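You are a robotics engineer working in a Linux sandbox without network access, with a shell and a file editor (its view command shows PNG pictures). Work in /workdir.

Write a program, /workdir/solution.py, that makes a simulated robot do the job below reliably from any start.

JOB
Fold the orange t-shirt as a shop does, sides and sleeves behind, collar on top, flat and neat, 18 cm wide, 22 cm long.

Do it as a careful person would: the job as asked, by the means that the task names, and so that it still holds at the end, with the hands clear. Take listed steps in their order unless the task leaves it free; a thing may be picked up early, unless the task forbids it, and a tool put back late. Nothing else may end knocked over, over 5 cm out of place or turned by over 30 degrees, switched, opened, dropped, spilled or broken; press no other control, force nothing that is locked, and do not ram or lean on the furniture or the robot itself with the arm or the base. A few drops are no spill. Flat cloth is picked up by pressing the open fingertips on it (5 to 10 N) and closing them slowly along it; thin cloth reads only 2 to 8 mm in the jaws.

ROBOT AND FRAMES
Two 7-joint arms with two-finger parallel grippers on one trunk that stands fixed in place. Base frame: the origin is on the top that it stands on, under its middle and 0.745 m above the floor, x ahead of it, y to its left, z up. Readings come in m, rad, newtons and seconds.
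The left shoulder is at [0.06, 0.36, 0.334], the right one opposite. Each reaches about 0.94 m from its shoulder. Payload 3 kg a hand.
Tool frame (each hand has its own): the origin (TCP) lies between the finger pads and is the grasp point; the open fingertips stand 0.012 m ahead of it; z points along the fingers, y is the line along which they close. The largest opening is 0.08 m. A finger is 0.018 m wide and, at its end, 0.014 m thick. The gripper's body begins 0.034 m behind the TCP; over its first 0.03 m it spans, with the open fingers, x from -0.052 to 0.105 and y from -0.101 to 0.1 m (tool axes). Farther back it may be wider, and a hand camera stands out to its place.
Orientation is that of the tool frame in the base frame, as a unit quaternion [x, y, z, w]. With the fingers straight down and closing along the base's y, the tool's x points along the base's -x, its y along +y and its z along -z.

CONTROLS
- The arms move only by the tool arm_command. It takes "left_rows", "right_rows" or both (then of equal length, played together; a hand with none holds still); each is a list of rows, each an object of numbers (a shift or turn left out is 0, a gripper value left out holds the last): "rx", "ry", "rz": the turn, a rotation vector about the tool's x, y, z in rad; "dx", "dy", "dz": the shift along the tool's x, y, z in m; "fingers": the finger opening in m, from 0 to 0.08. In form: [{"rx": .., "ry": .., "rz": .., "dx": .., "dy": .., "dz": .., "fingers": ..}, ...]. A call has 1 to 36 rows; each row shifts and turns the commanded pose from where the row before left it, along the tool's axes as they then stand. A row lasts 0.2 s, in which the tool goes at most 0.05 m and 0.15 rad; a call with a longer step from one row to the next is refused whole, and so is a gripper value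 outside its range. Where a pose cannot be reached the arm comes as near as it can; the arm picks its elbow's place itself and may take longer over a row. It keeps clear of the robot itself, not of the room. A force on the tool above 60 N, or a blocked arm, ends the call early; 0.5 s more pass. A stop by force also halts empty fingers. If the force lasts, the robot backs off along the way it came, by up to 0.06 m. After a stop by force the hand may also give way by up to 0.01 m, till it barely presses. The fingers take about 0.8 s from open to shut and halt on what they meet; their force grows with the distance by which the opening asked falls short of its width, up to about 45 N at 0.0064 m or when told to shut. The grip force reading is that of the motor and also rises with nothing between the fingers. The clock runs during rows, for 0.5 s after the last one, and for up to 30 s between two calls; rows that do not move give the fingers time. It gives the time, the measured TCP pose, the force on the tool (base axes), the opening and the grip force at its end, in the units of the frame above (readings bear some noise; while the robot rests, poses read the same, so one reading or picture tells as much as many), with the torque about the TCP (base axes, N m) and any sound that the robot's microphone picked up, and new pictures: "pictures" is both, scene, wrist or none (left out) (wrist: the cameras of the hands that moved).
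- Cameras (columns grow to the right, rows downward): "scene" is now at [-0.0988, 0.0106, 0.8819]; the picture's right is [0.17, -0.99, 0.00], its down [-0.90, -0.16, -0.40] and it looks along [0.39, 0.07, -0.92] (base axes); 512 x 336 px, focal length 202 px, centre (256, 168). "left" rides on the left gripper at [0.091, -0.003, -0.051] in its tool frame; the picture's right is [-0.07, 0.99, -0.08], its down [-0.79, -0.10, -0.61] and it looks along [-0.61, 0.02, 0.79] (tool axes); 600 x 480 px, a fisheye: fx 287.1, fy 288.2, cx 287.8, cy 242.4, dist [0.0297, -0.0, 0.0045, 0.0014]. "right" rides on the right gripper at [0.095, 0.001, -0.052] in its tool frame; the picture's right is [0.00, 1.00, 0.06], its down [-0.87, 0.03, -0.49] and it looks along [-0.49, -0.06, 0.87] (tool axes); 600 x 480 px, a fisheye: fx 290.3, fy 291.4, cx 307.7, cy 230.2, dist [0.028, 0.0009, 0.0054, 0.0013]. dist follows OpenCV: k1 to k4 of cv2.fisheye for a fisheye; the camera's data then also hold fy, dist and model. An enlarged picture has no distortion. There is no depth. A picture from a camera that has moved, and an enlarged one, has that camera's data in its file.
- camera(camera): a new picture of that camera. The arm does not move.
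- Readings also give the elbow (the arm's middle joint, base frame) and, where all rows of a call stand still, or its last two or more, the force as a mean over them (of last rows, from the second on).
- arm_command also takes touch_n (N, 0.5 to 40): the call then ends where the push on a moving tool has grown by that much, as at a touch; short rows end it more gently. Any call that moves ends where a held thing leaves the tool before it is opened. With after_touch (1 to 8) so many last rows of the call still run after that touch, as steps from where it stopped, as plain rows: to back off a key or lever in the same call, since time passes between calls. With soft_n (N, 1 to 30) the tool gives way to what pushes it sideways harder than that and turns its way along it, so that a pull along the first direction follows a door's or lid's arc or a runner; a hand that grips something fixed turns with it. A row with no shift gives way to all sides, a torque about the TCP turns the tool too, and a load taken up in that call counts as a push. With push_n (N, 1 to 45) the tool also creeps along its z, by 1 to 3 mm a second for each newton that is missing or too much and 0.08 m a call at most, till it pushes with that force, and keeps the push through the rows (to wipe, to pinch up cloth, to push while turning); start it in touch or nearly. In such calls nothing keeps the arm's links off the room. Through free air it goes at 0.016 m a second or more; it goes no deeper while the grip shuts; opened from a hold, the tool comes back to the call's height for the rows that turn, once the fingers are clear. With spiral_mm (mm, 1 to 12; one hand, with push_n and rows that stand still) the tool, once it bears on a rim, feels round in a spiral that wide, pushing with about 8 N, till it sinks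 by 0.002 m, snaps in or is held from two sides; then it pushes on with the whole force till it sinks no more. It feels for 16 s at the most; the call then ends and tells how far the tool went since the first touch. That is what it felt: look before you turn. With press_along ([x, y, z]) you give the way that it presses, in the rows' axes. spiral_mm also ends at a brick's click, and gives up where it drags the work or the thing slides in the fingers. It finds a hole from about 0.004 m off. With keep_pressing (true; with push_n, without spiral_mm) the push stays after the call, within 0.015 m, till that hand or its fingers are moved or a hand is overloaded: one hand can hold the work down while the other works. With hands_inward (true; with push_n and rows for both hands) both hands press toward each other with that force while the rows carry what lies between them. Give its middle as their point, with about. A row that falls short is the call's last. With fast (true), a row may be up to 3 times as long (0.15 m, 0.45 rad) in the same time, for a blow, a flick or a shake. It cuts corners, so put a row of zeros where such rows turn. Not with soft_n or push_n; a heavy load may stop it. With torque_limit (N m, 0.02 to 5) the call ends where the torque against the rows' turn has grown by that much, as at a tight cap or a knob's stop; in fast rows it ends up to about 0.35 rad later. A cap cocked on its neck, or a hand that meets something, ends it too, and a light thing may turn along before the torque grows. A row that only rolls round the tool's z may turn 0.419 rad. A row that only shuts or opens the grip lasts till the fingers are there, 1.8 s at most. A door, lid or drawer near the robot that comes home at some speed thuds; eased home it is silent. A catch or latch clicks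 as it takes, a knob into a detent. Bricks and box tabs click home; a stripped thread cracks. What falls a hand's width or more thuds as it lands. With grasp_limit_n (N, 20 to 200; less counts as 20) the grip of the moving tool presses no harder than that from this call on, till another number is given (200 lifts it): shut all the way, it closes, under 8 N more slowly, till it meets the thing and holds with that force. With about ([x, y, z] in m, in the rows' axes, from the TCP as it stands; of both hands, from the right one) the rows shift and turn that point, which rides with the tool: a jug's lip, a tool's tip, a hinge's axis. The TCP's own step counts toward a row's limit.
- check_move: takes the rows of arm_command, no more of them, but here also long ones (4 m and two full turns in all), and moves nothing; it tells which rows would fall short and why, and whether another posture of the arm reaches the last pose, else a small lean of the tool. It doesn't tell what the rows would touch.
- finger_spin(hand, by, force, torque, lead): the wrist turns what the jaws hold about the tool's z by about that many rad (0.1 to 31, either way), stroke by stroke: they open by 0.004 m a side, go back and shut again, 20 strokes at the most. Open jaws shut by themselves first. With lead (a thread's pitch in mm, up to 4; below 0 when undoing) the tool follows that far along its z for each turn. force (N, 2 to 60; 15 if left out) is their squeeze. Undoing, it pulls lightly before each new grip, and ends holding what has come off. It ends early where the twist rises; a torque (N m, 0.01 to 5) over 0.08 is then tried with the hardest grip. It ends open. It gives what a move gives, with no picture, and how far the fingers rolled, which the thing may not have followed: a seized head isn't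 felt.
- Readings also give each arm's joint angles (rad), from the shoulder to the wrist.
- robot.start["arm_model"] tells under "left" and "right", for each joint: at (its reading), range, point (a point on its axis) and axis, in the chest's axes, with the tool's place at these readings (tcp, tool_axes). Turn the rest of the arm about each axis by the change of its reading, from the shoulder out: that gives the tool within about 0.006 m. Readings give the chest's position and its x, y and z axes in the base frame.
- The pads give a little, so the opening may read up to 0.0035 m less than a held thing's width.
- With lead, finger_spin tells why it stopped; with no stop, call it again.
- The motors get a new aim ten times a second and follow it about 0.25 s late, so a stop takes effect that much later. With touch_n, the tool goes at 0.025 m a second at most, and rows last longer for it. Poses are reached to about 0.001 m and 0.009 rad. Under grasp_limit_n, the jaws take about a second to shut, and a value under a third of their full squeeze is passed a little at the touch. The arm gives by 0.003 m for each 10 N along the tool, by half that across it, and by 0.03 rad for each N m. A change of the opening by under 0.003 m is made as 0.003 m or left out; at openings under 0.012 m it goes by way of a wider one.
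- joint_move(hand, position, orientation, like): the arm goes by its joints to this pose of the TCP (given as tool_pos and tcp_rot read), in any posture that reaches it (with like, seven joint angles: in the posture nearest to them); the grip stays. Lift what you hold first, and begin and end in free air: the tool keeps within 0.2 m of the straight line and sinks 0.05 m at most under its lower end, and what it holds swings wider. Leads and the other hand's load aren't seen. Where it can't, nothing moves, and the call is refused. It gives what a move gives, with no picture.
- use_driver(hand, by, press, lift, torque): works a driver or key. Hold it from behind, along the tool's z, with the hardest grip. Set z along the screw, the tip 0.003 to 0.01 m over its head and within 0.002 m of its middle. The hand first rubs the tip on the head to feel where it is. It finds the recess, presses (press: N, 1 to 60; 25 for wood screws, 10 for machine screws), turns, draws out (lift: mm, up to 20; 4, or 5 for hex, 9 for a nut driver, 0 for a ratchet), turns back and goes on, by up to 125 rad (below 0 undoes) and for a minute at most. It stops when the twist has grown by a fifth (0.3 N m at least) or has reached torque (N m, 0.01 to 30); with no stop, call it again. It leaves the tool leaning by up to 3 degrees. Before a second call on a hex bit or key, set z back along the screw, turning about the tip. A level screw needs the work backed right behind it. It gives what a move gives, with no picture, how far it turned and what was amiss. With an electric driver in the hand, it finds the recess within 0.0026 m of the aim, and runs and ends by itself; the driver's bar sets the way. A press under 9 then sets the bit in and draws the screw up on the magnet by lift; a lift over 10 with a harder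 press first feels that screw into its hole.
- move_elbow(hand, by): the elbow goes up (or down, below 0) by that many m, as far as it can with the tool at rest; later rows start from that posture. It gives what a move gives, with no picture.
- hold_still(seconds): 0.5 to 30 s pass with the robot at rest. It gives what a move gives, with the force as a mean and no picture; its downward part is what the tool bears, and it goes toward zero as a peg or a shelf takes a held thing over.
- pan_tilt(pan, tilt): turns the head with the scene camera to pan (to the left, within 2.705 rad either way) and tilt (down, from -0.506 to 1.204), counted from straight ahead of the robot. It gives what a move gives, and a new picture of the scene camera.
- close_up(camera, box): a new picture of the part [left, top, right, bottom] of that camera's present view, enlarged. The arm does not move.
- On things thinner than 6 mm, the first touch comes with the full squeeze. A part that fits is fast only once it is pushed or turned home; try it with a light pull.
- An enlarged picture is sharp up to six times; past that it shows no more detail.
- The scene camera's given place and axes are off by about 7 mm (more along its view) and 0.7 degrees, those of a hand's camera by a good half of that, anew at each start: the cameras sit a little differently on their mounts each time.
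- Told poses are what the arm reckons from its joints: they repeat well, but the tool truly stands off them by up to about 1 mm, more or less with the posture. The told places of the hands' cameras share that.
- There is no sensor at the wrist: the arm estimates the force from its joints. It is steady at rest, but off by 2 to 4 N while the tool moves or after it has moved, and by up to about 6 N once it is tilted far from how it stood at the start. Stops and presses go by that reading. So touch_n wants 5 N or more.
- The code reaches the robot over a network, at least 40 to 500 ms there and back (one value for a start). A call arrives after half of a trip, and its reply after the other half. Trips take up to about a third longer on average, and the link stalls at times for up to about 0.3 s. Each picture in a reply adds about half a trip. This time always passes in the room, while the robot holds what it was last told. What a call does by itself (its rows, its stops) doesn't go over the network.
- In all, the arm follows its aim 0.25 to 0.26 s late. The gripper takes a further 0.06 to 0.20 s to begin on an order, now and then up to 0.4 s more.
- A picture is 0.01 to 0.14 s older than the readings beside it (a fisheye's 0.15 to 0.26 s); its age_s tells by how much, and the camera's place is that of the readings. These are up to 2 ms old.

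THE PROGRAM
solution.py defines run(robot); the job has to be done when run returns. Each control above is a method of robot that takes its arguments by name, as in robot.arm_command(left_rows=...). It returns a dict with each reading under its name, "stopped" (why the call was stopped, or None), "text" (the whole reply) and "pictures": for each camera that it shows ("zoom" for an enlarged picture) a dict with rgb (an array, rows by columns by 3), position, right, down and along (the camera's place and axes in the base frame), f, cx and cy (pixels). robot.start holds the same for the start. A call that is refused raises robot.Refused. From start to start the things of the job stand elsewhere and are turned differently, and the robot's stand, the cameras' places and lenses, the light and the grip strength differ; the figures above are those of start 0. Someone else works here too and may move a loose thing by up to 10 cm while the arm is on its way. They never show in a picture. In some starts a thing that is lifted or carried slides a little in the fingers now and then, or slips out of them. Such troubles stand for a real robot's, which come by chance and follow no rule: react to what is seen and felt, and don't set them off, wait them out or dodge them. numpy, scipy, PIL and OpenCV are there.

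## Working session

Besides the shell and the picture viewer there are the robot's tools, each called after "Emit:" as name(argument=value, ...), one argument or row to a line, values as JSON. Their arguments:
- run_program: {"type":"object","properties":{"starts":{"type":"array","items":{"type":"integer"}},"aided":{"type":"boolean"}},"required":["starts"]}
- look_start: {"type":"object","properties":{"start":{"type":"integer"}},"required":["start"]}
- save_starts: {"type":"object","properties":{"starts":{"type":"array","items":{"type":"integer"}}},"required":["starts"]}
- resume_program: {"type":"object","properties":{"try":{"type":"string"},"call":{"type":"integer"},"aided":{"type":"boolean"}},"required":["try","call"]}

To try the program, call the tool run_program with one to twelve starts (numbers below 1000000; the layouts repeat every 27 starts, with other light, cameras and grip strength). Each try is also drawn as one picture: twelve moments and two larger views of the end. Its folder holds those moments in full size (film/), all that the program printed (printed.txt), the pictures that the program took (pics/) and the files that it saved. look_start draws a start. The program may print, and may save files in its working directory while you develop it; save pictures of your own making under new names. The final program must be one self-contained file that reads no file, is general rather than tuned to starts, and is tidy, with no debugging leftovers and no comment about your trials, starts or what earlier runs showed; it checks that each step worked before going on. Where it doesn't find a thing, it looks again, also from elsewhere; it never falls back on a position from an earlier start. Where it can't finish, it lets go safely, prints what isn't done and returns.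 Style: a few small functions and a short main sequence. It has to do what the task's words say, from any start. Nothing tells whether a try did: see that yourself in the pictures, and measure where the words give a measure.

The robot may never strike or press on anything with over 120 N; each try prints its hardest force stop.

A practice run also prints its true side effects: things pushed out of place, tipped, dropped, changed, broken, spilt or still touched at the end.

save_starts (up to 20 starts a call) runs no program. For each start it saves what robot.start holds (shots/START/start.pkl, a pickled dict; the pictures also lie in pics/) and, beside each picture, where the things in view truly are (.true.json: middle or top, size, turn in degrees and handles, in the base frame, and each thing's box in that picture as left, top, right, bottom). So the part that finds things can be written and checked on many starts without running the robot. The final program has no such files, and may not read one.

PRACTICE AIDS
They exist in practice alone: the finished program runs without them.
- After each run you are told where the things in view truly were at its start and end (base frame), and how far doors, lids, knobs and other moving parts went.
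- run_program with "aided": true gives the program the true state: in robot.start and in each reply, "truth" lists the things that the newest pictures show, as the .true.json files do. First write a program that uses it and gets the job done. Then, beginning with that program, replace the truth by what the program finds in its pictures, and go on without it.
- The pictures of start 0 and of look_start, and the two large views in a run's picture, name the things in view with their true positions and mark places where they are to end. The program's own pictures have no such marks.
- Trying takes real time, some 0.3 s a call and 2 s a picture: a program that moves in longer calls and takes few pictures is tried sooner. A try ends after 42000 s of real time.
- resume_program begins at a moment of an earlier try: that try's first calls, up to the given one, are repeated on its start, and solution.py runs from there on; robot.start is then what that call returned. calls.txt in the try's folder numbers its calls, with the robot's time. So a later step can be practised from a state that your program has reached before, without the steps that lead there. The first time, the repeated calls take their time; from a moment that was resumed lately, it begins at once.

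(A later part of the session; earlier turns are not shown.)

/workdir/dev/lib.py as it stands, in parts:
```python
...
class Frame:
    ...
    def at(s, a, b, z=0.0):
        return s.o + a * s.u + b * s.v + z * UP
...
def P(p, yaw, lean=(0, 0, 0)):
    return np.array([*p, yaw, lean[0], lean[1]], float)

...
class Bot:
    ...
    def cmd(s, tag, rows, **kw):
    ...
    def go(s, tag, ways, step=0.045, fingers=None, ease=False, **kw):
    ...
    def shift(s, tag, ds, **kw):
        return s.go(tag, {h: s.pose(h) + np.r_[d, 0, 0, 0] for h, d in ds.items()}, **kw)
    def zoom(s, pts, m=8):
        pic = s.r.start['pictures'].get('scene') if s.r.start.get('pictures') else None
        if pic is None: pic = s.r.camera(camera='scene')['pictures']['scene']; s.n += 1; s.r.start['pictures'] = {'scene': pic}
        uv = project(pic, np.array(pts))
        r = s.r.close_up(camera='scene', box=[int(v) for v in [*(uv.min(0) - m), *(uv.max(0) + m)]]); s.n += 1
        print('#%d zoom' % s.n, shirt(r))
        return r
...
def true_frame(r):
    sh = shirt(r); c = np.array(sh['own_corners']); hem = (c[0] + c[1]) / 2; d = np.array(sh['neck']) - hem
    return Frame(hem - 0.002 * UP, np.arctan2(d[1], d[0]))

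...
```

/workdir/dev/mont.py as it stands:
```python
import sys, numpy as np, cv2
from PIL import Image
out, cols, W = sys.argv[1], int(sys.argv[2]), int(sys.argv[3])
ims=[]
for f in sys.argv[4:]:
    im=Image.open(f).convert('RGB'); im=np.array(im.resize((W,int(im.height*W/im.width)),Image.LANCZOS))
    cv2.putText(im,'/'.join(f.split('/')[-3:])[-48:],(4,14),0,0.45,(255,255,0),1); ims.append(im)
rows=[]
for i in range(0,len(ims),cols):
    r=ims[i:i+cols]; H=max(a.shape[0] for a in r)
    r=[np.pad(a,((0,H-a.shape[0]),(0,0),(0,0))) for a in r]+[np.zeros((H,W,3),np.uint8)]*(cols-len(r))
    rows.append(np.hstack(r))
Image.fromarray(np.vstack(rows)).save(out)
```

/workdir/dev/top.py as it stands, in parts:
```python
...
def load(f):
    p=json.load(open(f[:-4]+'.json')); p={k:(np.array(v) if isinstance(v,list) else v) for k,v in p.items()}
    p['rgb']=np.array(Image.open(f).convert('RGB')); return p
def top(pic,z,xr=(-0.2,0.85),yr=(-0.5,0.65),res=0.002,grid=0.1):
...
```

Emit:
resume_program(
  try="runs/006_start11",
  call=7,
  aided=true,
)

```text
start 11: the program ran to its end; ended at 88 s after 23 calls; force stops 0; side effects: none; picture: runs/012_start11/film.png
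truly, at the start (base frame, m): orange t-shirt middle [0.447, 0.099, 0.0], its own corners (two of the hem, then the upper outer ends) [[0.202, 0.246, 0.0], [0.229, -0.086, 0.0], [0.581, -0.144, 0.001], [0.54, 0.359, 0.001]], the middle of its top edge [0.649, 0.115, 0.0], 100% lying open; waybill printer middle [0.412, -0.294, 0.053], turned -94.0 degrees; orange plug middle [0.312, -0.243, 0.003], turned 26.0 degrees; desk scanner middle [0.382, -0.431, 0.081], turned -96.0 degrees
truly, at the end (base frame, m): orange t-shirt middle [0.402, 0.067, 0.011], its own corners (two of the hem, then the upper outer ends) [[0.524, 0.098, 0.002], [0.511, 0.0, 0.011], [0.435, 0.12, 0.012], [0.428, 0.016, 0.007]], the middle of its top edge [0.506, 0.078, 0.006], 26% lying open; desk scanner middle [0.382, -0.431, 0.081], turned -96.0 degrees; waybill printer middle [0.412, -0.294, 0.053], turned -94.0 degrees; orange plug middle [0.312, -0.243, 0.003], turned 26.0 degrees; booking computer middle [0.371, -0.64, 0.03], turned -93.0 degrees; black plug middle [0.196, -0.488, 0.004], turned -4.0 degrees
8 touch l [0.427 0.129 0.016] Fz4.5 w0.0398 | r [ 0.428 -0.005  0.033] Fz-0.9 w0.0397
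#13 touch      t=60.7 real=122 touch l [0.427 0.129 0.016] Fz2.9 w0.0398 | r [ 0.428 -0.005  0.015] Fz2.0 w0.0397
#14 pinch      t=68.8 real=197  l [0.428 0.129 0.016] Fz6.9 w0.0065 | r [ 0.428 -0.004  0.014] Fz6.8 w0.0048
#15 lift       t=71.4 real=222  l [0.48  0.132 0.125] Fz-0.1 w0.0065 | r [ 0.481 -0.006  0.125] Fz-2.2 w0.0047
    own [[0.323, 0.078, -0.001], [0.326, 0.027, -0.001], [0.525, 0.124, 0.018], [0.473, 0.002, 0.007]] neck [0.595, 0.073, 0.0] top 0.128 corners [[0.602, 0.142, 0.006], [0.323, 0.156, 0.005], [0.32, -0.015, 0.001], [0.586, -0.016, 0.006]]
#16 lift       t=74.2 real=245  l [0.552 0.131 0.259] Fz-0.4 w0.0065 | r [ 0.552 -0.005  0.258] Fz-2.1 w0.0047
    own [[0.537, 0.088, 0.022], [0.543, -0.002, 0.031], [0.571, 0.12, 0.141], [0.552, 0.007, 0.135]] neck [0.578, 0.074, 0.069] top 0.261 corners [[0.592, 0.153, 0.074], [0.515, 0.145, 0.03], [0.516, -0.024, 0.046], [0.585, -0.019, 0.095]]
#17 lay        t=77.3 real=270  l [0.431 0.13  0.128] Fz1.6 w0.0065 | r [ 0.432 -0.005  0.128] Fz-0.8 w0.0047
    own [[0.549, 0.092, 0.001], [0.535, 0.002, -0.001], [0.475, 0.121, 0.018], [0.461, 0.018, 0.013]] neck [0.546, 0.076, 0.002] top 0.131 corners [[0.54, 0.155, 0.005], [0.416, 0.155, 0.058], [0.412, -0.018, 0.065], [0.541, -0.009, 0.023]]
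#18 lay        t=80.1 real=296  l [0.326 0.13  0.038] Fz1.1 w0.0065 | r [ 0.326 -0.005  0.038] Fz0.1 w0.0047
    own [[0.524, 0.097, 0.002], [0.511, -0.001, 0.011], [0.434, 0.12, 0.013], [0.427, 0.016, 0.007]] neck [0.505, 0.077, 0.006] top 0.043 corners [[0.509, 0.153, 0.007], [0.323, 0.155, 0.027], [0.323, -0.016, 0.013], [0.503, -0.031, 0.011]]
#19 open       t=81.7 real=307  l [0.326 0.129 0.038] Fz1.1 w0.0305 | r [ 0.326 -0.005  0.038] Fz0.2 w0.0298
#20 off        t=83.0 real=313  l [0.317 0.129 0.088] Fz-1.0 w0.0305 | r [ 0.317 -0.005  0.087] Fz-0.7 w0.0298
#21 up         t=84.2 real=316  l [0.317 0.13  0.208] Fz0.2 w0.0305 | r [ 0.317 -0.005  0.208] Fz-0.1 w0.0298
#22 park       t=87.8 real=318  l [0.448 0.52  0.281] Fz0.1 w0.0305 | r [ 0.42  -0.36   0.359] Fz-1.3 w0.0298
#23 zoom {'name': 'orange t-shirt', 'centre': [0.402, 0.067, 0.011], 'corners': [[0.508, 0.154, 0.007], [0.316, 0.154, 0.025], [0.315, -0.017, 0.021], [0.503, -0.031, 0.011]], 'top_z': 0.035, 'own_corners': [[0.524, 0.098, 0.002], [0.511, 0.0, 0.011], [0.435, 0.12, 0.012], [0.428, 0.016, 0.007]], 'lies_open': 0.26, 'neck': [0.506, 0.078, 0.006]}
```

```bash
cd /workdir; head -22 runs/012_start11/printed.txt | cut -c1-300; R=runs/012_start11/pics; python3 dev/mont.py dev/m.png 4 480 $(ls $R/*.png | grep -v scene | tail -16)
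```

```text
#1 carry      t=33.7 real=13  l [ 0.607 -0.03   0.368] Fz0.9 w0.0038 | r [ 0.206 -0.031  0.368] Fz-1.6 w0.0037
    own [[0.187, -0.039, 0.118], [0.192, -0.042, 0.3], [0.543, -0.045, 0.209], [0.529, -0.014, 0.023]] neck [0.617, -0.033, 0.274] top 0.367 corners [[0.633, -0.029, 0.328], [0.191, -0.024, 0.308], [0.188, -0.051, 0.116], [0.633, -0.035, 0.22]]
[0.6, 0.9, 0.9] [-0.9, -0.4, -1.6]
#2 lay        t=37.7 real=38  l [0.606 0.22  0.158] Fz1.4 w0.0038 | r [0.206 0.22  0.157] Fz-0.2 w0.0037
    own [[0.189, 0.081, -0.001], [0.192, 0.2, 0.091], [0.544, 0.162, 0.011], [0.515, -0.003, -0.001]] neck [0.618, 0.204, 0.068] top 0.157 corners [[0.633, 0.223, 0.119], [0.193, 0.227, 0.134], [0.19, 0.077, 0.01], [0.524, 0.005, 0.0]]
#3 back       t=39.9 real=50  l [0.605 0.154 0.182] Fz0.7 w0.0038 | r [0.207 0.155 0.183] Fz-1.5 w0.0037
    own [[0.189, 0.081, -0.001], [0.192, 0.145, 0.115], [0.545, 0.142, 0.023], [0.515, -0.003, -0.001]] neck [0.618, 0.157, 0.09] top 0.182 corners [[0.636, 0.16, 0.036], [0.191, 0.162, 0.1], [0.19, 0.077, 0.01], [0.524, 0.005, 0.0]]
#4 back       t=43.6 real=74  l [ 0.606 -0.006  0.031] Fz2.2 w0.0038 | r [ 0.206 -0.005  0.031] Fz-0.3 w0.0037
    own [[0.191, 0.072, -0.001], [0.196, 0.02, -0.001], [0.543, 0.124, 0.008], [0.514, -0.01, -0.001]] neck [0.617, 0.071, 0.0] top 0.03 corners [[0.621, 0.142, 0.007], [0.188, 0.149, 0.006], [0.194, -0.012, 0.008], [0.612, -0.005, 0.018]]
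#5 open       t=45.1 real=82  l [ 0.606 -0.006  0.031] Fz2.3 w0.0248 | r [ 0.206 -0.005  0.031] Fz0.0 w0.0247
#6 off        t=46.3 real=88  l [ 0.606 -0.015  0.081] Fz-0.3 w0.0248 | r [ 0.207 -0.015  0.082] Fz-1.4 w0.0247
#7 up         t=47.8 real=90  l [ 0.606 -0.015  0.231] Fz1.6 w0.0248 | r [ 0.206 -0.015  0.231] Fz-1.5 w0.0247
#8 park       t=51.4 real=92  l [0.449 0.519 0.28 ] Fz3.1 w0.0248 | r [ 0.42  -0.361  0.36 ] Fz-1.6 w0.0247
#9 zoom {'name': 'orange t-shirt', 'centre': [0.42, 0.065, 0.005], 'corners': [[0.621, 0.144, 0.007], [0.188, 0.149, 0.006], [0.195, -0.024, 0.011], [0.606, -0.018, 0.007]], 'top_z': 0.02, 'own_corners': [[0.192, 0.072, -0.001], [0.196, 0.02, -0.001], [0.543, 0.125, 0.008], [0.514, -0.01, -0.001]], 
[ 0.1915  0.0625 -0.002 ] 0.0011848335687872377
#10 above      t=55.0 real=96  l [0.427 0.13  0.198] Fz1.3 w0.0398 | r [ 0.427 -0.005  0.198] Fz-0.4 w0.0397
#11 near       t=56.6 real=97  l [0.427 0.129 0.033] Fz1.8 w0.0398 | r [ 0.428 -0.005  0.034] Fz-0.9 w0.0397
#12 touch      t=58.7 real=108 touch l [0.427 0.129 0.016] Fz4.5 w0.0398 | r [ 0.428 -0.005  0.033] Fz-0.9 w0.0397
#13 touch      t=60.7 real=122 touch l [0.427 0.129 0.016] Fz2.9 w0.0398 | r [ 0.428 -0.005  0.015] Fz2.0 w0.0397
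#14 pinch      t=68.8 real=197  l [0.428 0.129 0.016] Fz6.9 w0.0065 | r [ 0.428 -0.004  0.014] Fz6.8 w0.0048
#15 lift       t=71.4 real=222  l [0.48  0.132 0.125] Fz-0.1 w0.0065 | r [ 0.481 -0.006  0.125] Fz-2.2 w0.0047
    own [[0.323, 0.078, -0.001], [0.326, 0.027, -0.001], [0.525, 0.124, 0.018], [0.473, 0.002, 0.007]] neck [0.595, 0.073, 0.0] top 0.128 corners [[0.602, 0.142, 0.006], [0.323, 0.156, 0.005], [0.32, -0.015, 0.001], [0.586, -0.016, 0.006]]
```

View /workdir/dev/m.png

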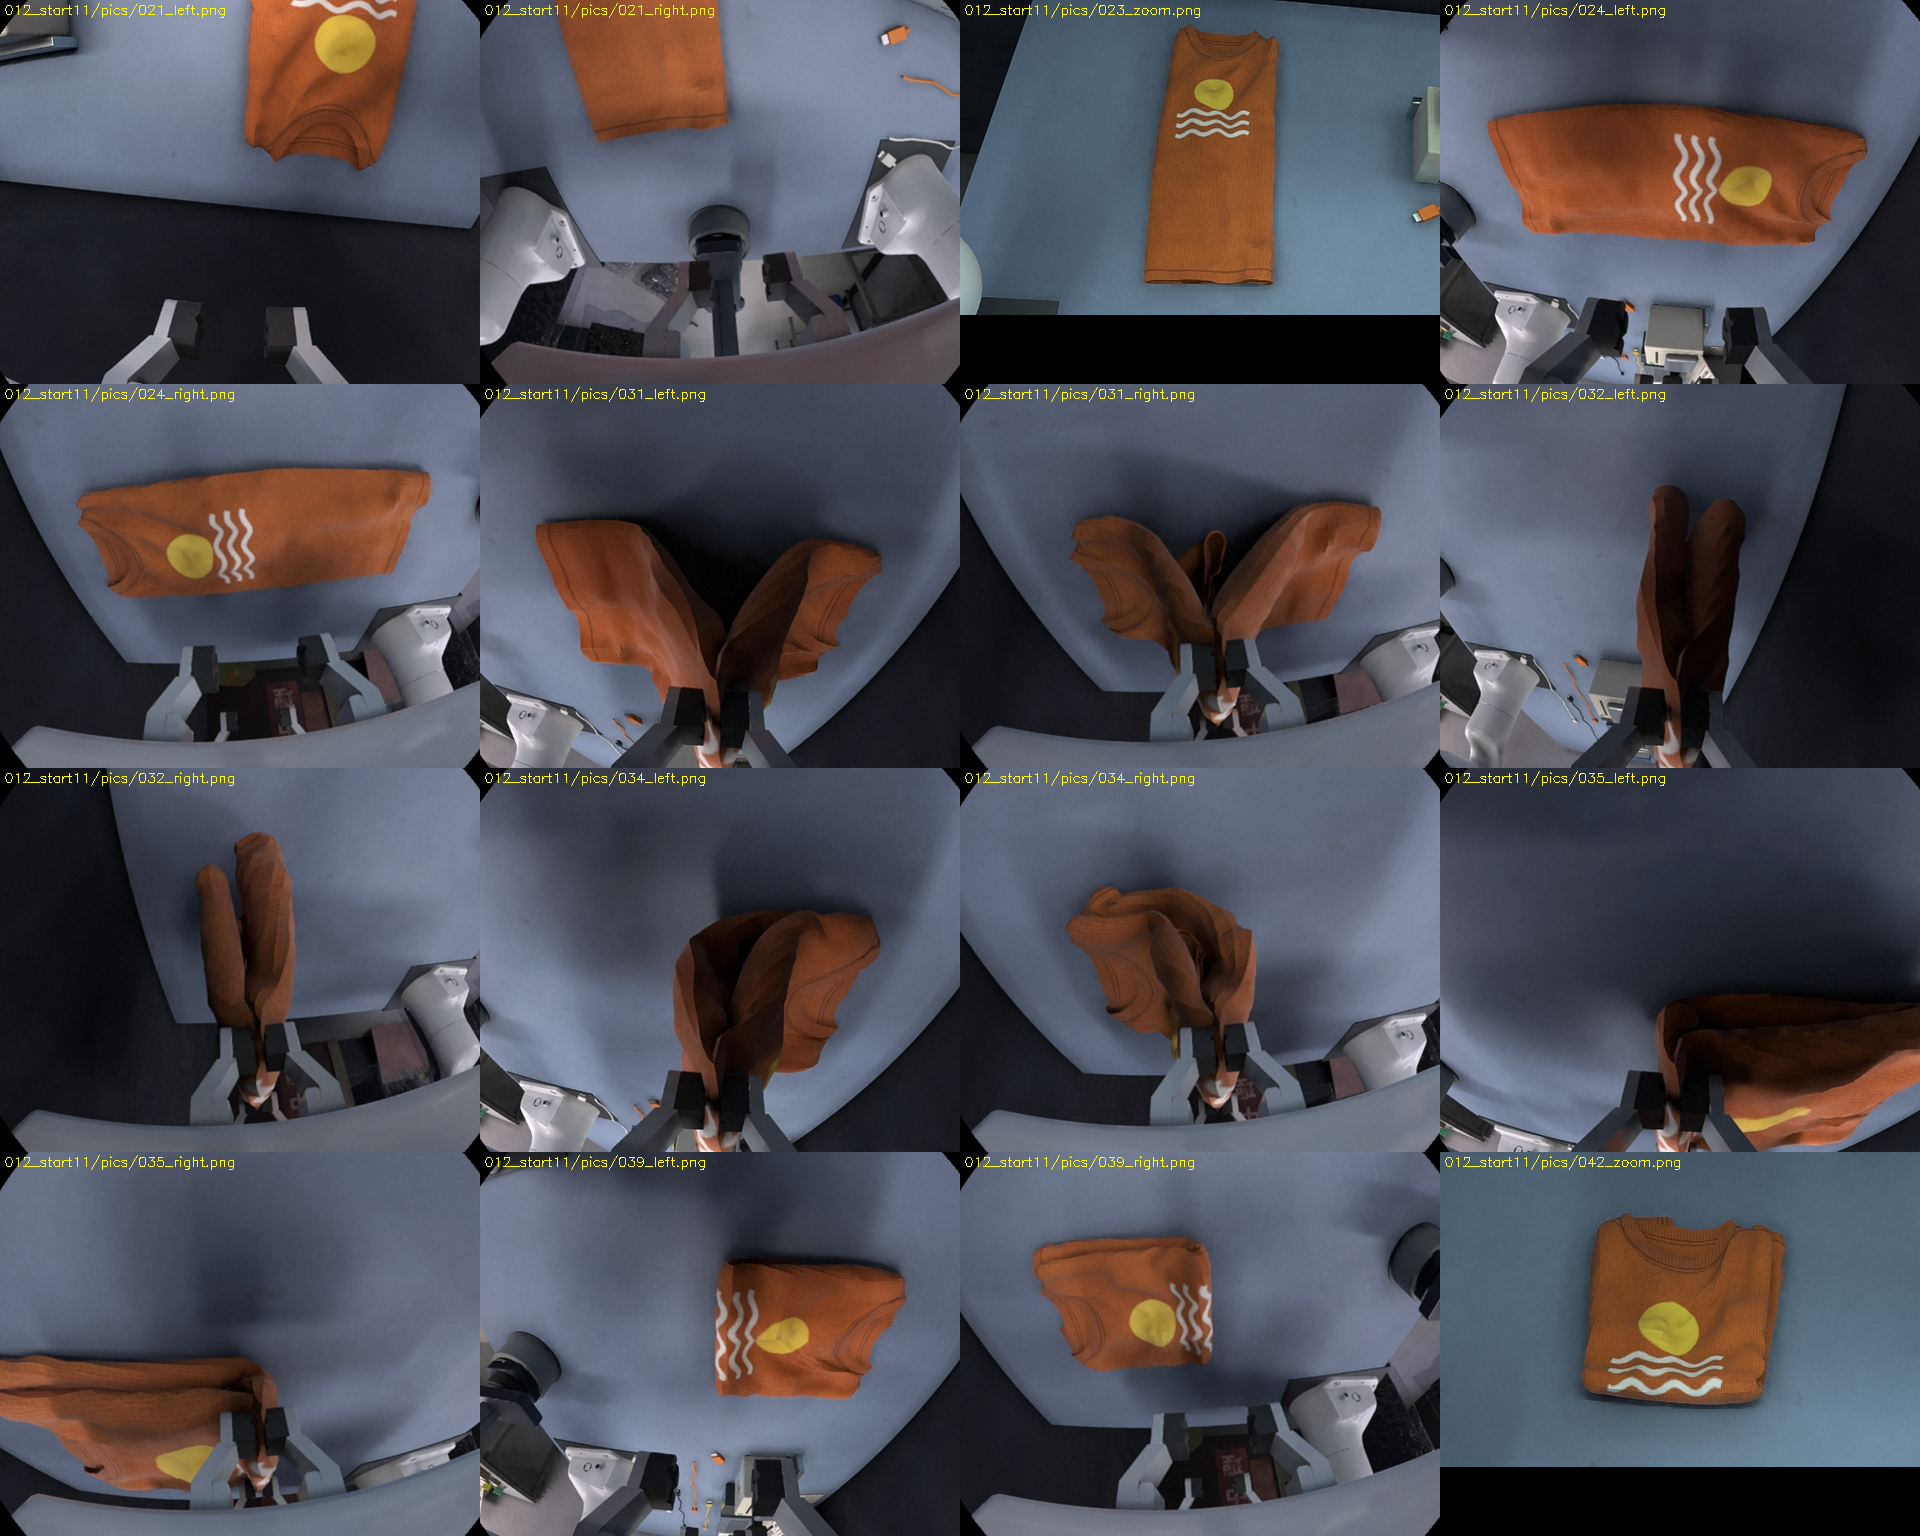

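```bash
cd /workdir && R=runs/012_start11/pics; python3 - <<'EOF'
import sys; sys.path.insert(0,'/workdir/dev')
from top import *
R='runs/012_start11/pics/'
a=top(load(R+'023_zoom.png'),0.005,(0.17,0.67),(-0.07,0.2),0.0006,0.02*0)
b=top(load(R+'042_zoom.png'),0.012,(0.17,0.67),(-0.07,0.2),0.0006,0)
c=top(load(R+'039_left.png'),0.012,(0.17,0.67),(-0.07,0.2),0.0006,0)
d=top(load(R+'039_right.png'),0.012,(0.17,0.67),(-0.07,0.2),0.0006,0)
Image.fromarray(np.hstack([a,b,c,d])).save('dev/m.png')
EOF
cat runs/012_start11/joints.txt | cut -c1-150 | sed -n '1p;2p;4p;10p;14p;16p;17p;18p;20p;21p'
```

```text
#1 carry [0.393, 0.386, 0.279, 1.468, -0.108, 1.306, 0.686] [0.916, -0.632, 0.208, 2.564, 0.131, 1.199, -2.11] [0.2292, 0.2649, 0.597] [-0.028, -0.445
#2 lay [0.108, 0.298, 0.143, 2.169, -0.066, 0.679, 0.3] [0.984, 0.403, 0.351, 2.033, -0.204, 0.737, -1.686] [0.229, 0.33, 0.6121] [0.1449, -0.1821, 0.
#4 back [0.447, 0.78, 0.15, 1.747, -0.18, 0.63, 0.703] [0.927, 0.314, 0.157, 2.717, -0.408, 0.122, -1.656] [0.3071, 0.2279, 0.5011] [0.1551, -0.2121, 
#11 near [0.483, 0.368, 0.119, 2.594, 0.454, 0.131, -1.419] [0.442, 0.497, 0.269, 2.375, -0.159, 0.213, -0.742] [0.2242, 0.263, 0.599] [0.2499, -0.246
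#15 lift [0.515, 0.166, -0.019, 2.505, 0.257, 0.429, -1.299] [0.288, 0.34, 0.386, 2.279, -0.066, 0.473, -0.866] [0.177, 0.296, 0.6321] [0.2211, -0.28,
#17 lay [0.524, 0.063, 0.031, 2.646, 0.262, 0.382, -1.248] [0.302, 0.253, 0.431, 2.409, -0.035, 0.422, -0.826] [0.1471, 0.307, 0.644] [0.1942, -0.2821
#18 lay [0.469, 0.265, 0.354, 2.819, 0.738, -0.017, -1.492] [0.586, 0.386, 0.26, 2.601, -0.209, 0.08, -0.541] [0.188, 0.2629, 0.619] [0.2091, -0.2361,
#19 open [0.469, 0.265, 0.354, 2.819, 0.737, -0.016, -1.491] [0.585, 0.386, 0.262, 2.601, -0.209, 0.08, -0.541] [0.188, 0.2629, 0.619] [0.2091, -0.236
#21 up [0.543, -0.459, 0.197, 2.908, 0.298, 0.627, -1.077] [0.356, -0.188, 0.597, 2.637, 0.321, 0.585, -0.885] [-0.006, 0.3809, 0.6531] [0.051, -0.314
#22 park [-0.318, -0.321, -0.072, 2.555, -0.033, 0.909, -0.358] [-0.03, -0.614, 0.026, 2.585, 0.019, 1.168, -1.216] [0.0379, 0.359, 0.6599] [-0.0552, 
```

View /workdir/dev/m.png

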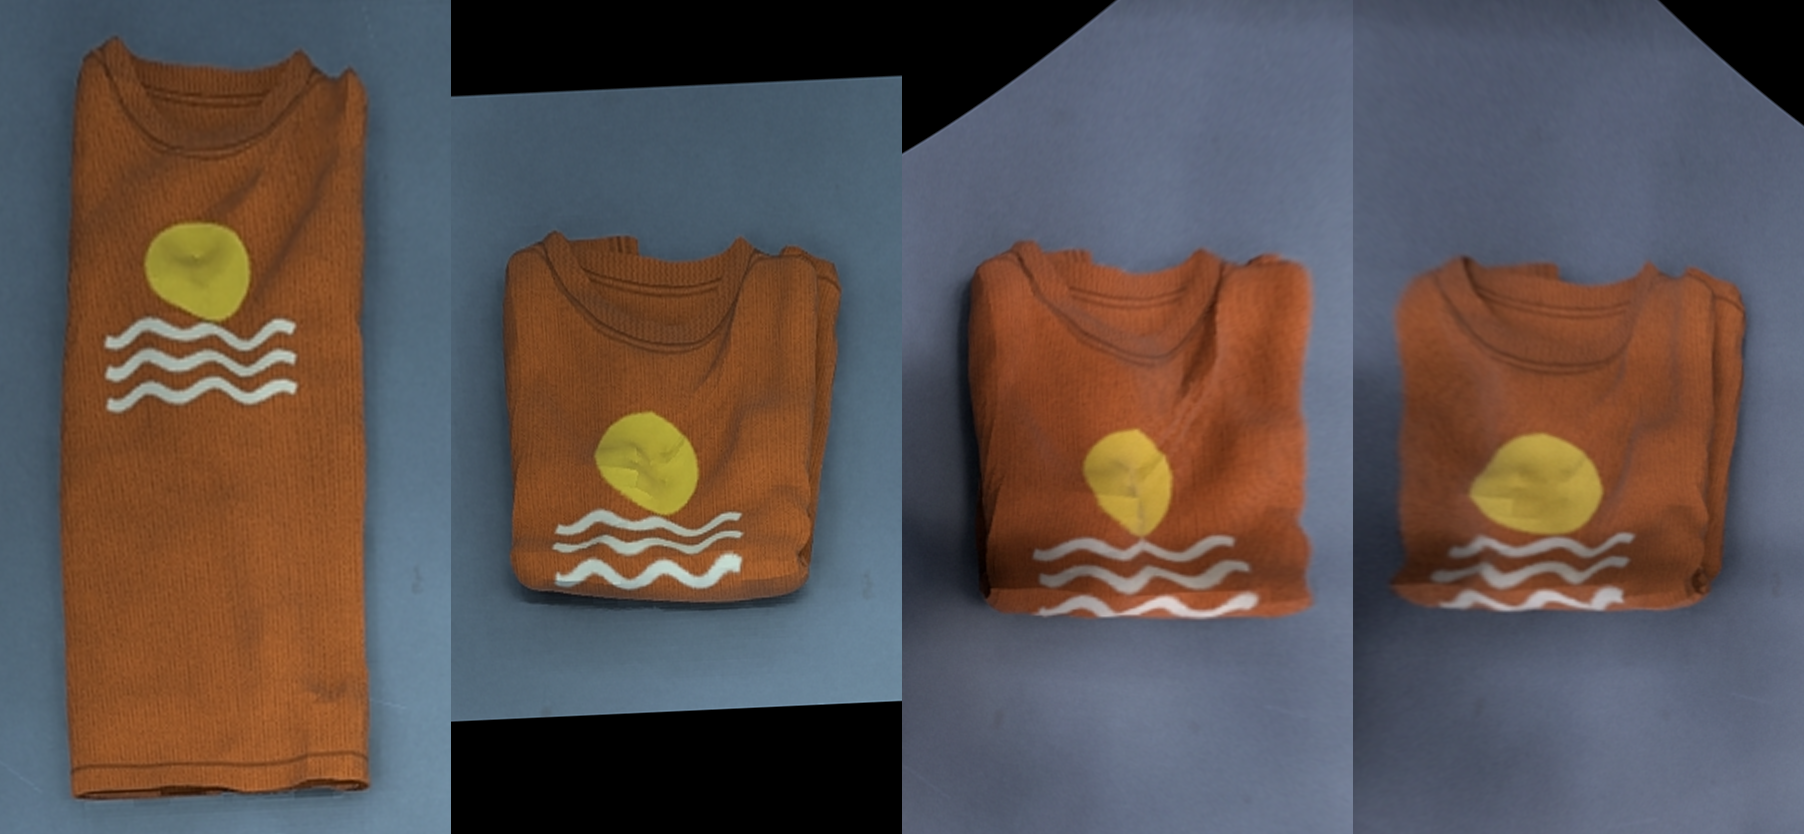

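```bash
cd /workdir && cat > dev/e7.py <<'EOF'
STRICT = False
def run(robot):
    import json, io, contextlib
    b = Bot(robot); F = true_frame(robot.start)
    json.dump(robot.start['truth'], open('truth.json', 'w'))
    with contextlib.redirect_stdout(open('log.txt', 'w')):
        b.zoom([[x, y, 0] for x in (0.03, 0.85) for y in (-0.33, 0.58)], m=0)
        H = F.at(0.014, -0.08, 0.2); H[0] = max(H[0], 0.17)
        S = F.at(0.38, -0.04, 0.2)
        b.go('above', {'left': P(S, F.a), 'right': P(H, F.a + np.pi)}, fingers=0.04, pictures='wrist')
        json.dump(b.last['truth'], open('truth2.json', 'w'))
        if abs(F.o[0] - 0.2155) < 0.002 or F.o[0] < 0.065:
            b.go('a', {'left': P(S, 0)})
            b.shift('wall', {'left': [0.2, 0, 0]}, step=0.006, touch_n=6, pictures='wrist')
EOF
cat dev/lib.py dev/e7.py > solution.py
```

```text
(no output)
```

Emit:
run_program(
  starts=[29,38,33,35,45,53],
  aided=true,
)

```text
start 29: the program ran to its end; ended at 15 s after 4 calls; force stops 0; side effects: none; picture: runs/013_start29/film.png
truly, at the start (base frame, m): orange t-shirt middle [0.293, 0.088, -0.007], its own corners (two of the hem, then the upper outer ends) [[0.058, 0.25, -0.007], [0.064, -0.083, -0.007], [0.411, -0.163, -0.006], [0.403, 0.342, -0.006]], the middle of its top edge [0.496, 0.091, -0.007], 100% lying open; waybill printer middle [0.349, -0.239, 0.047], turned -100.0 degrees
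truly, at the end (base frame, m): orange t-shirt middle [0.293, 0.088, -0.007], its own corners (two of the hem, then the upper outer ends) [[0.058, 0.25, -0.007], [0.064, -0.083, -0.007], [0.411, -0.163, -0.006], [0.403, 0.342, -0.006]], the middle of its top edge [0.496, 0.091, -0.007], 100% lying open; white plug middle [0.141, -0.224, -0.003], turned -20.0 degrees; waybill printer middle [0.349, -0.239, 0.047], turned -100.0 degrees; orange plug middle [0.247, -0.279, -0.003], turned 8.0 degrees

start 38: the program ran to its end; ended at 10 s after 4 calls; force stops 0; side effects: none; picture: runs/013_start38/film.png
truly, at the start (base frame, m): orange t-shirt middle [0.447, 0.099, 0.0], its own corners (two of the hem, then the upper outer ends) [[0.202, 0.246, 0.0], [0.229, -0.086, 0.0], [0.581, -0.144, 0.001], [0.54, 0.359, 0.001]], the middle of its top edge [0.649, 0.115, 0.0], 100% lying open; waybill printer middle [0.412, -0.294, 0.053], turned -94.0 degrees; orange plug middle [0.312, -0.243, 0.003], turned 26.0 degrees
truly, at the end (base frame, m): orange t-shirt middle [0.447, 0.099, 0.0], its own corners (two of the hem, then the upper outer ends) [[0.202, 0.246, 0.0], [0.229, -0.086, 0.0], [0.581, -0.144, 0.001], [0.54, 0.359, 0.001]], the middle of its top edge [0.649, 0.115, 0.0], 100% lying open; orange plug middle [0.312, -0.243, 0.003], turned 26.0 degrees; white plug middle [0.124, -0.284, 0.003], turned -29.0 degrees; waybill printer middle [0.412, -0.294, 0.053], turned -94.0 degrees

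start 33: the program ran to its end; ended at 6 s after 2 calls; force stops 0; side effects: none; picture: runs/013_start33/film.png
truly, at the start (base frame, m): orange t-shirt middle [0.463, 0.179, -0.002], its own corners (two of the hem, then the upper outer ends) [[0.21, 0.311, -0.003], [0.258, -0.019, -0.002], [0.613, -0.054, -0.002], [0.54, 0.445, -0.002]], the middle of its top edge [0.664, 0.209, -0.003], 100% lying open; waybill printer middle [0.462, -0.135, 0.051], turned -52.0 degrees
truly, at the end (base frame, m): orange t-shirt middle [0.463, 0.179, -0.002], its own corners (two of the hem, then the upper outer ends) [[0.21, 0.311, -0.003], [0.258, -0.019, -0.002], [0.613, -0.054, -0.002], [0.54, 0.445, -0.002]], the middle of its top edge [0.664, 0.209, -0.003], 100% lying open; white plug middle [0.256, -0.128, 0.001], turned -40.0 degrees; orange plug middle [0.348, -0.169, 0.001], turned 35.0 degrees; waybill printer middle [0.462, -0.135, 0.051], turned -52.0 degrees; desk scanner middle [0.497, -0.283, 0.079], turned -63.0 degrees

start 35: the program ran to its end; ended at 5 s after 2 calls; force stops 0; side effects: none; picture: runs/013_start35/film.png
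truly, at the start (base frame, m): orange t-shirt middle [0.373, 0.093, -0.002], its own corners (two of the hem, then the upper outer ends) [[0.213, 0.329, -0.003], [0.098, 0.017, -0.002], [0.393, -0.184, -0.002], [0.568, 0.29, -0.002]], the middle of its top edge [0.563, 0.022, -0.003], 100% lying open; waybill printer middle [0.451, -0.281, 0.051], turned -95.0 degrees; desk scanner middle [0.45, -0.453, 0.079], turned -94.0 degrees; orange plug middle [0.339, -0.242, 0.001], turned -13.0 degrees
truly, at the end (base frame, m): orange t-shirt middle [0.373, 0.093, -0.002], its own corners (two of the hem, then the upper outer ends) [[0.213, 0.329, -0.003], [0.098, 0.017, -0.002], [0.393, -0.184, -0.002], [0.568, 0.29, -0.002]], the middle of its top edge [0.563, 0.022, -0.003], 100% lying open; waybill printer middle [0.451, -0.281, 0.051], turned -95.0 degrees; orange plug middle [0.339, -0.242, 0.001], turned -13.0 degrees; white plug middle [0.238, -0.246, 0.001], turned 12.0 degrees

start 45: the program ran to its end; ended at 5 s after 2 calls; force stops 0; side effects: none; picture: runs/013_start45/film.png
truly, at the start (base frame, m): orange t-shirt middle [0.399, 0.251, -0.005], its own corners (two of the hem, then the upper outer ends) [[0.163, 0.412, -0.005], [0.171, 0.079, -0.005], [0.519, 0.001, -0.004], [0.508, 0.506, -0.004]], the middle of its top edge [0.602, 0.255, -0.005], 100% lying open; waybill printer middle [0.404, -0.16, 0.049], turned -98.0 degrees; desk scanner middle [0.47, -0.315, 0.076], turned -84.0 degrees; orange plug middle [0.29, -0.091, -0.001], turned 38.0 degrees
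truly, at the end (base frame, m): orange t-shirt middle [0.399, 0.251, -0.005], its own corners (two of the hem, then the upper outer ends) [[0.163, 0.412, -0.005], [0.171, 0.079, -0.005], [0.519, 0.001, -0.004], [0.508, 0.506, -0.004]], the middle of its top edge [0.602, 0.255, -0.005], 100% lying open; orange plug middle [0.29, -0.091, -0.001], turned 38.0 degrees; white plug middle [0.242, -0.142, -0.001], turned 3.0 degrees; waybill printer middle [0.404, -0.16, 0.049], turned -98.0 degrees

start 53: the program ran to its end; ended at 6 s after 2 calls; force stops 0; side effects: none; picture: runs/013_start53/film.png
truly, at the start (base frame, m): orange t-shirt middle [0.326, 0.078, -0.004], its own corners (two of the hem, then the upper outer ends) [[0.093, 0.242, -0.005], [0.096, -0.091, -0.004], [0.443, -0.174, -0.004], [0.438, 0.331, -0.004]], the middle of its top edge [0.529, 0.079, -0.005], 100% lying open; waybill printer middle [0.324, -0.264, 0.049], turned -98.0 degrees; orange plug middle [0.195, -0.201, -0.001], turned -40.0 degrees
truly, at the end (base frame, m): orange t-shirt middle [0.326, 0.078, -0.004], its own corners (two of the hem, then the upper outer ends) [[0.093, 0.242, -0.005], [0.096, -0.091, -0.004], [0.443, -0.174, -0.004], [0.438, 0.331, -0.004]], the middle of its top edge [0.529, 0.079, -0.005], 100% lying open; orange plug middle [0.195, -0.201, -0.001], turned -40.0 degrees; white plug middle [0.167, -0.269, -0.001], turned -35.0 degrees; waybill printer middle [0.324, -0.264, 0.049], turned -98.0 degrees
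```

```bash
cd /workdir; cat runs/01[3-9]*/log.txt | grep -v zoom | cut -c1-220
```

```text
#2 above      t=5.6 real=5  l [0.442 0.05  0.191] Fz0.9 w0.0400 | r [0.17  0.003 0.191] Fz1.3 w0.0400
#3 a          t=6.7 real=6  l [0.442 0.05  0.191] Fz0.4 w0.0400 | r [0.17  0.004 0.191] Fz1.3 w0.0400
#4 wall       t=14.6 real=10 touch l [0.612 0.05  0.191] Fz0.2 w0.0400 | r [0.17  0.003 0.191] Fz1.2 w0.0400
#2 above      t=5.5 real=5  l [0.616 0.162 0.196] Fz0.7 w0.0400 | r [0.259 0.068 0.194] Fz1.6 w0.0400
#2 above      t=4.7 real=5  l [0.498 0.003 0.195] Fz-3.5 w0.0400 | r [0.169 0.093 0.196] Fz0.0 w0.0400
#2 above      t=5.6 real=5  l [0.597 0.071 0.198] Fz0.2 w0.0400 | r [0.236 0.001 0.198] Fz-0.6 w0.0400
#3 a          t=6.5 real=6  l [0.597 0.071 0.198] Fz-0.5 w0.0400 | r [0.236 0.001 0.198] Fz-0.5 w0.0400
#4 wall       t=10.0 real=8 touch l [0.658 0.071 0.199] Fz-0.5 w0.0400 | r [0.236 0.001 0.198] Fz-0.6 w0.0400
#2 above      t=5.3 real=5  l [0.547 0.214 0.192] Fz-1.4 w0.0400 | r [0.182 0.166 0.194] Fz-1.3 w0.0400
#2 above      t=5.4 real=5  l [0.475 0.037 0.193] Fz0.1 w0.0400 | r [ 0.17  -0.004  0.194] Fz0.5 w0.0400
```

```bash
cd /workdir && cat > dev/per.py <<'EOF'
import cv2
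import numpy as np
from scipy.optimize import least_squares
from scipy.spatial import cKDTree

UP = np.array([0.0, 0.0, 1.0])
HALF_OUTLINE = [(0.0, 0.168), (0.261, 0.168), (0.250, 0.203), (0.343, 0.260), (0.400, 0.165),
                (0.441, 0.063), (0.449, 0.054), (0.439, 0.033), (0.436, 0.0)]

def heading(angle):
    return np.array([np.cos(angle), np.sin(angle), 0.0])

class Frame:
    def __init__(self, x, y, z, angle):
        self.origin, self.angle = np.array([x, y, z]), angle
        self.axes = np.array([heading(angle), heading(angle + np.pi / 2), UP])
    def at(self, along, left=0.0, up=0.0):
        return self.origin + np.array([along, left, up]) @ self.axes
    def local(self, points):
        return (points - self.origin) @ self.axes.T

def camera_axes(pic):
    return np.array([pic["right"], pic["down"], pic["along"]])

def to_pixels(pic, points):
    seen = (points - pic["position"]) @ camera_axes(pic).T
    return seen[..., :2] / seen[..., 2:] * pic["f"] + [pic["cx"], pic["cy"]]

def to_plane(pic, pixels, z):
    xy = (pixels - np.array([pic["cx"], pic["cy"]])) / [pic["f"], pic.get("fy", pic["f"])]
    ahead = np.ones(len(xy))
    if pic.get("model") == "fisheye":
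        bent = np.linalg.norm(xy, axis=1) + 1e-9
        angle = bent
        for _ in range(8):
            angle = bent / np.polyval([*pic["dist"][::-1], 1], angle ** 2)
        ahead = bent / np.tan(angle)
    rays = np.c_[xy, ahead] @ camera_axes(pic)
    return pic["position"] + rays * (z - pic["position"][2]) / np.minimum(rays[:, 2:], -1e-3)

def cloth_mask(pic):
    rgb = cv2.GaussianBlur(pic["rgb"].astype(np.float32), (0, 0), 0.8)
    warmth = (rgb[..., 0] - rgb[..., 2]) / (rgb[..., 0] + rgb[..., 2] + 20)
    mask = cv2.morphologyEx((warmth > 0.2).astype(np.uint8), cv2.MORPH_OPEN, np.ones((3, 3)))
    if pic.get("model") == "fisheye":
        mask[FINGER_ROW:] = 0
    contours = cv2.findContours(mask, cv2.RETR_EXTERNAL, cv2.CHAIN_APPROX_NONE)[0]
    largest = sorted(contours, key=cv2.contourArea)[-1:]
    return cv2.drawContours(np.zeros_like(mask), largest, -1, 1, cv2.FILLED)
FINGER_ROW = 300

def cloth_edge(pic):
    mask = cloth_mask(pic)
    edge = mask > cv2.erode(mask, np.ones((3, 3)))
    if pic.get("model") == "fisheye":
        rows, cols = np.indices(mask.shape)
        edge &= (rows < FINGER_ROW - 2) & (np.hypot(cols - pic["cx"], rows - pic["cy"]) < 1.1 * pic["f"])
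    return np.argwhere(edge)[::3, ::-1].astype(float)

def outline_points():
    half = np.array([(0.0, 0.0)] + HALF_OUTLINE)
    side = np.vstack([np.linspace(p, q, int(np.linalg.norm(q - p) / 0.0003)) for p, q in zip(half, half[1:])])
    return np.vstack([side, side * [1, -1]])
OUTLINE = cKDTree(outline_points())

def fit_shirt(pics, guess):
    edges = [cloth_edge(pic) for pic in pics]
    def misfit(pose):
        points = np.vstack([to_plane(pic, edge, pose[2]) for pic, edge in zip(pics, edges)])
        return OUTLINE.query(Frame(*pose).local(points)[:, :2])[0]
    pose = [*guess.origin, guess.angle]
    for scale in (0.03, 0.004):
        pose = least_squares(misfit, pose, loss="cauchy", f_scale=scale, x_scale=[1, 1, 1, 4], max_nfev=30).x
    return Frame(*pose), np.mean(misfit(pose) < 0.008)
EOF
cat > dev/t1.py <<'EOF'
import sys,glob,time; sys.path.insert(0,'/workdir/dev')
from top import *
from per import *
def tf(sh):
    c=np.array(sh['own_corners']); hem=(c[0]+c[1])/2; d=c[3]-c[2]+c[0]-c[1]
    return Frame(*hem,np.arctan2(d[1],d[0])-np.pi/2)
can=np.zeros((1100,1200,3),np.uint8)
def px(p): return np.stack([(0.3-p[:,1])/0.0005,(0.5-p[:,0])/0.0005],1).astype(int)
for R in sorted(glob.glob('runs/013_*')):
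    T=tf([t for t in json.load(open(R+'/truth.json')) if 'shirt' in t['name']][0])
    z=load(glob.glob(R+'/pics/*zoom.png')[0]); l=load(sorted(glob.glob(R+'/pics/*left.png'))[1]); r=load(sorted(glob.glob(R+'/pics/*right.png'))[1])
    for name,pics in (('zoom',[z]),('left',[l]),('right',[r]),('both',[l,r])):
        t=time.time(); F,q=fit_shirt(pics,Frame(*(T.origin+[0.03,0.03,0]),T.angle+0.1))
        print(R[-7:],name,'H',np.round(1000*T.local(F.at(0.014,-0.08)),1)-[14,-80,0],'S',np.round(1000*T.local(F.at(0.418,-0.08)),1)-[418,-80,0],'ang %.1f q %.2f t %.2f'%(np.degrees(F.angle-T.angle),q,time.time()-t))
        if name!='both':
            for p in px(F.local(to_plane(pics[0],cloth_edge(pics[0]),F.origin[2]))): cv2.circle(can,tuple(map(int,p)),1,{'zoom':(90,90,255),'left':(255,80,0),'right':(0,255,0)}[name],-1)
for p in px(OUTLINE.data): can[p[1],p[0]]=255
Image.fromarray(can).save('dev/m.png')
EOF
python3 dev/t1.py
```

```text
start29 zoom H [  7.3   1.2 -13.2] S [  7.3  -1.  -13.2] ang -0.3 q 0.94 t 0.04
start29 left H [-5.6 -9.7  3.8] S [-5.6 -6.5  3.8] ang 0.4 q 0.94 t 0.07
start29 right H [-5.4  7.  -1.2] S [-5.4  2.3 -1.2] ang -0.7 q 0.77 t 0.09
start29 both H [-3.5  2.7  1.4] S [-3.5 -0.7  1.4] ang -0.5 q 0.76 t 0.17
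start33 zoom H [ 32.9  17.6 -17.7] S [ 32.9  21.7 -17.7] ang 0.6 q 1.00 t 0.03
start33 left H [-10.3  -2.    2.5] S [-10.3  -3.9   2.5] ang -0.3 q 0.82 t 0.12
start33 right H [-7.3 -3.  -6.4] S [-7.3 -1.5 -6.4] ang 0.2 q 1.00 t 0.05
start33 both H [-6.6 -2.6 -3.1] S [-6.6 -3.8 -3.1] ang -0.2 q 0.83 t 0.13
start35 zoom H [ 8.6  8.4 -0. ] S [ 8.6  8.7 -0. ] ang 0.0 q 1.00 t 0.05
start35 left H [-6.7 -6.  -0.1] S [-6.7 -2.1 -0.1] ang 0.6 q 0.91 t 0.10
start35 right H [-2.5  0.9  1.9] S [-2.6  9.4  1.9] ang 1.2 q 1.00 t 0.05
start35 both H [-6.5  0.2 -0.1] S [-6.5 -0.1 -0.1] ang -0.1 q 0.93 t 0.15
start38 zoom H [  1.4  10.2 -11.7] S [  1.4  13.6 -11.7] ang 0.5 q 1.00 t 0.03
start38 left H [-7.1 -7.6  3.3] S [-7.1 -6.1  3.3] ang 0.2 q 0.83 t 0.09
start38 right H [-1.4  2.3 -0.9] S [-1.4  0.2 -0.9] ang -0.3 q 1.00 t 0.05
start38 both H [-4.   0.6 -1.5] S [-4.1 -7.3 -1.5] ang -1.1 q 0.87 t 0.16
start45 zoom H [  7.9   8.4 -24.6] S [  7.9  10.1 -24.6] ang 0.2 q 0.94 t 0.04
start45 left H [-0.6 -7.2  4.3] S [-0.6 -4.3  4.3] ang 0.4 q 1.00 t 0.06
start45 right H [-0.6  1.6 -9.5] S [-0.6  4.  -9.5] ang 0.3 q 1.00 t 0.05
start45 both H [ 2.7 -6.  -0.6] S [ 2.7 -4.5 -0.6] ang 0.2 q 0.87 t 0.08
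start53 zoom H [ 3.5 -7.5  0.2] S [  3.5 -10.    0.2] ang -0.4 q 1.00 t 0.04
start53 left H [-1.8 -4.7  6.6] S [-1.8 -2.6  6.6] ang 0.3 q 0.91 t 0.09
start53 right H [-8.2  3.  -8.7] S [-8.2  6.3 -8.7] ang 0.5 q 0.72 t 0.10
start53 both H [-0.1 -5.4  3.6] S [-0.1 -3.6  3.6] ang 0.3 q 0.72 t 0.24
```

View /workdir/dev/m.png

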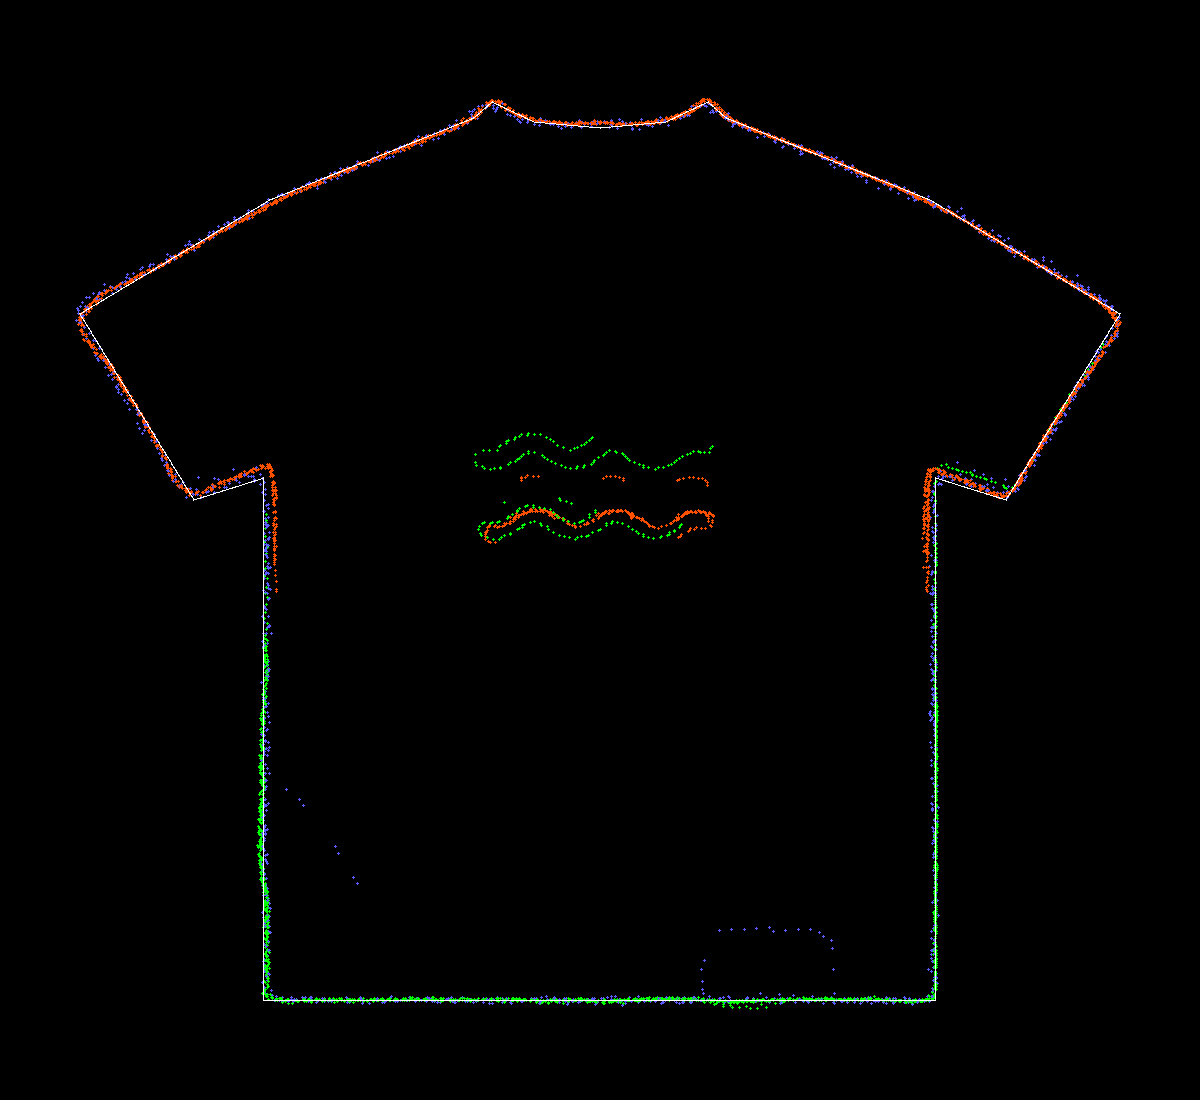

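```bash
cd /workdir && cat > dev/e8.py <<'EOF'
STRICT = False
def run(robot):
    import json, io, contextlib
    b = Bot(robot); F = true_frame(robot.start)
    json.dump(robot.start['truth'], open('truth.json', 'w'))
    with contextlib.redirect_stdout(open('log.txt', 'w')):
        b.go('park', {'right': P([0.33, -0.27, 0.36], np.pi / 2)}, fingers=0.04)
        c = F.at(0.225, 0); c[2] = 0.37
        for yaw in (-np.pi, 0):
            b.go('look', {'left': P(c - 0.055 * heading(yaw), yaw)}, fingers=0.04)
            b.cmd('pic', {'left': [{}]}, pictures='wrist')
        json.dump(b.last['truth'], open('truth2.json', 'w'))
EOF
cat dev/lib.py dev/e8.py > solution.py
```

```text
(no output)
```

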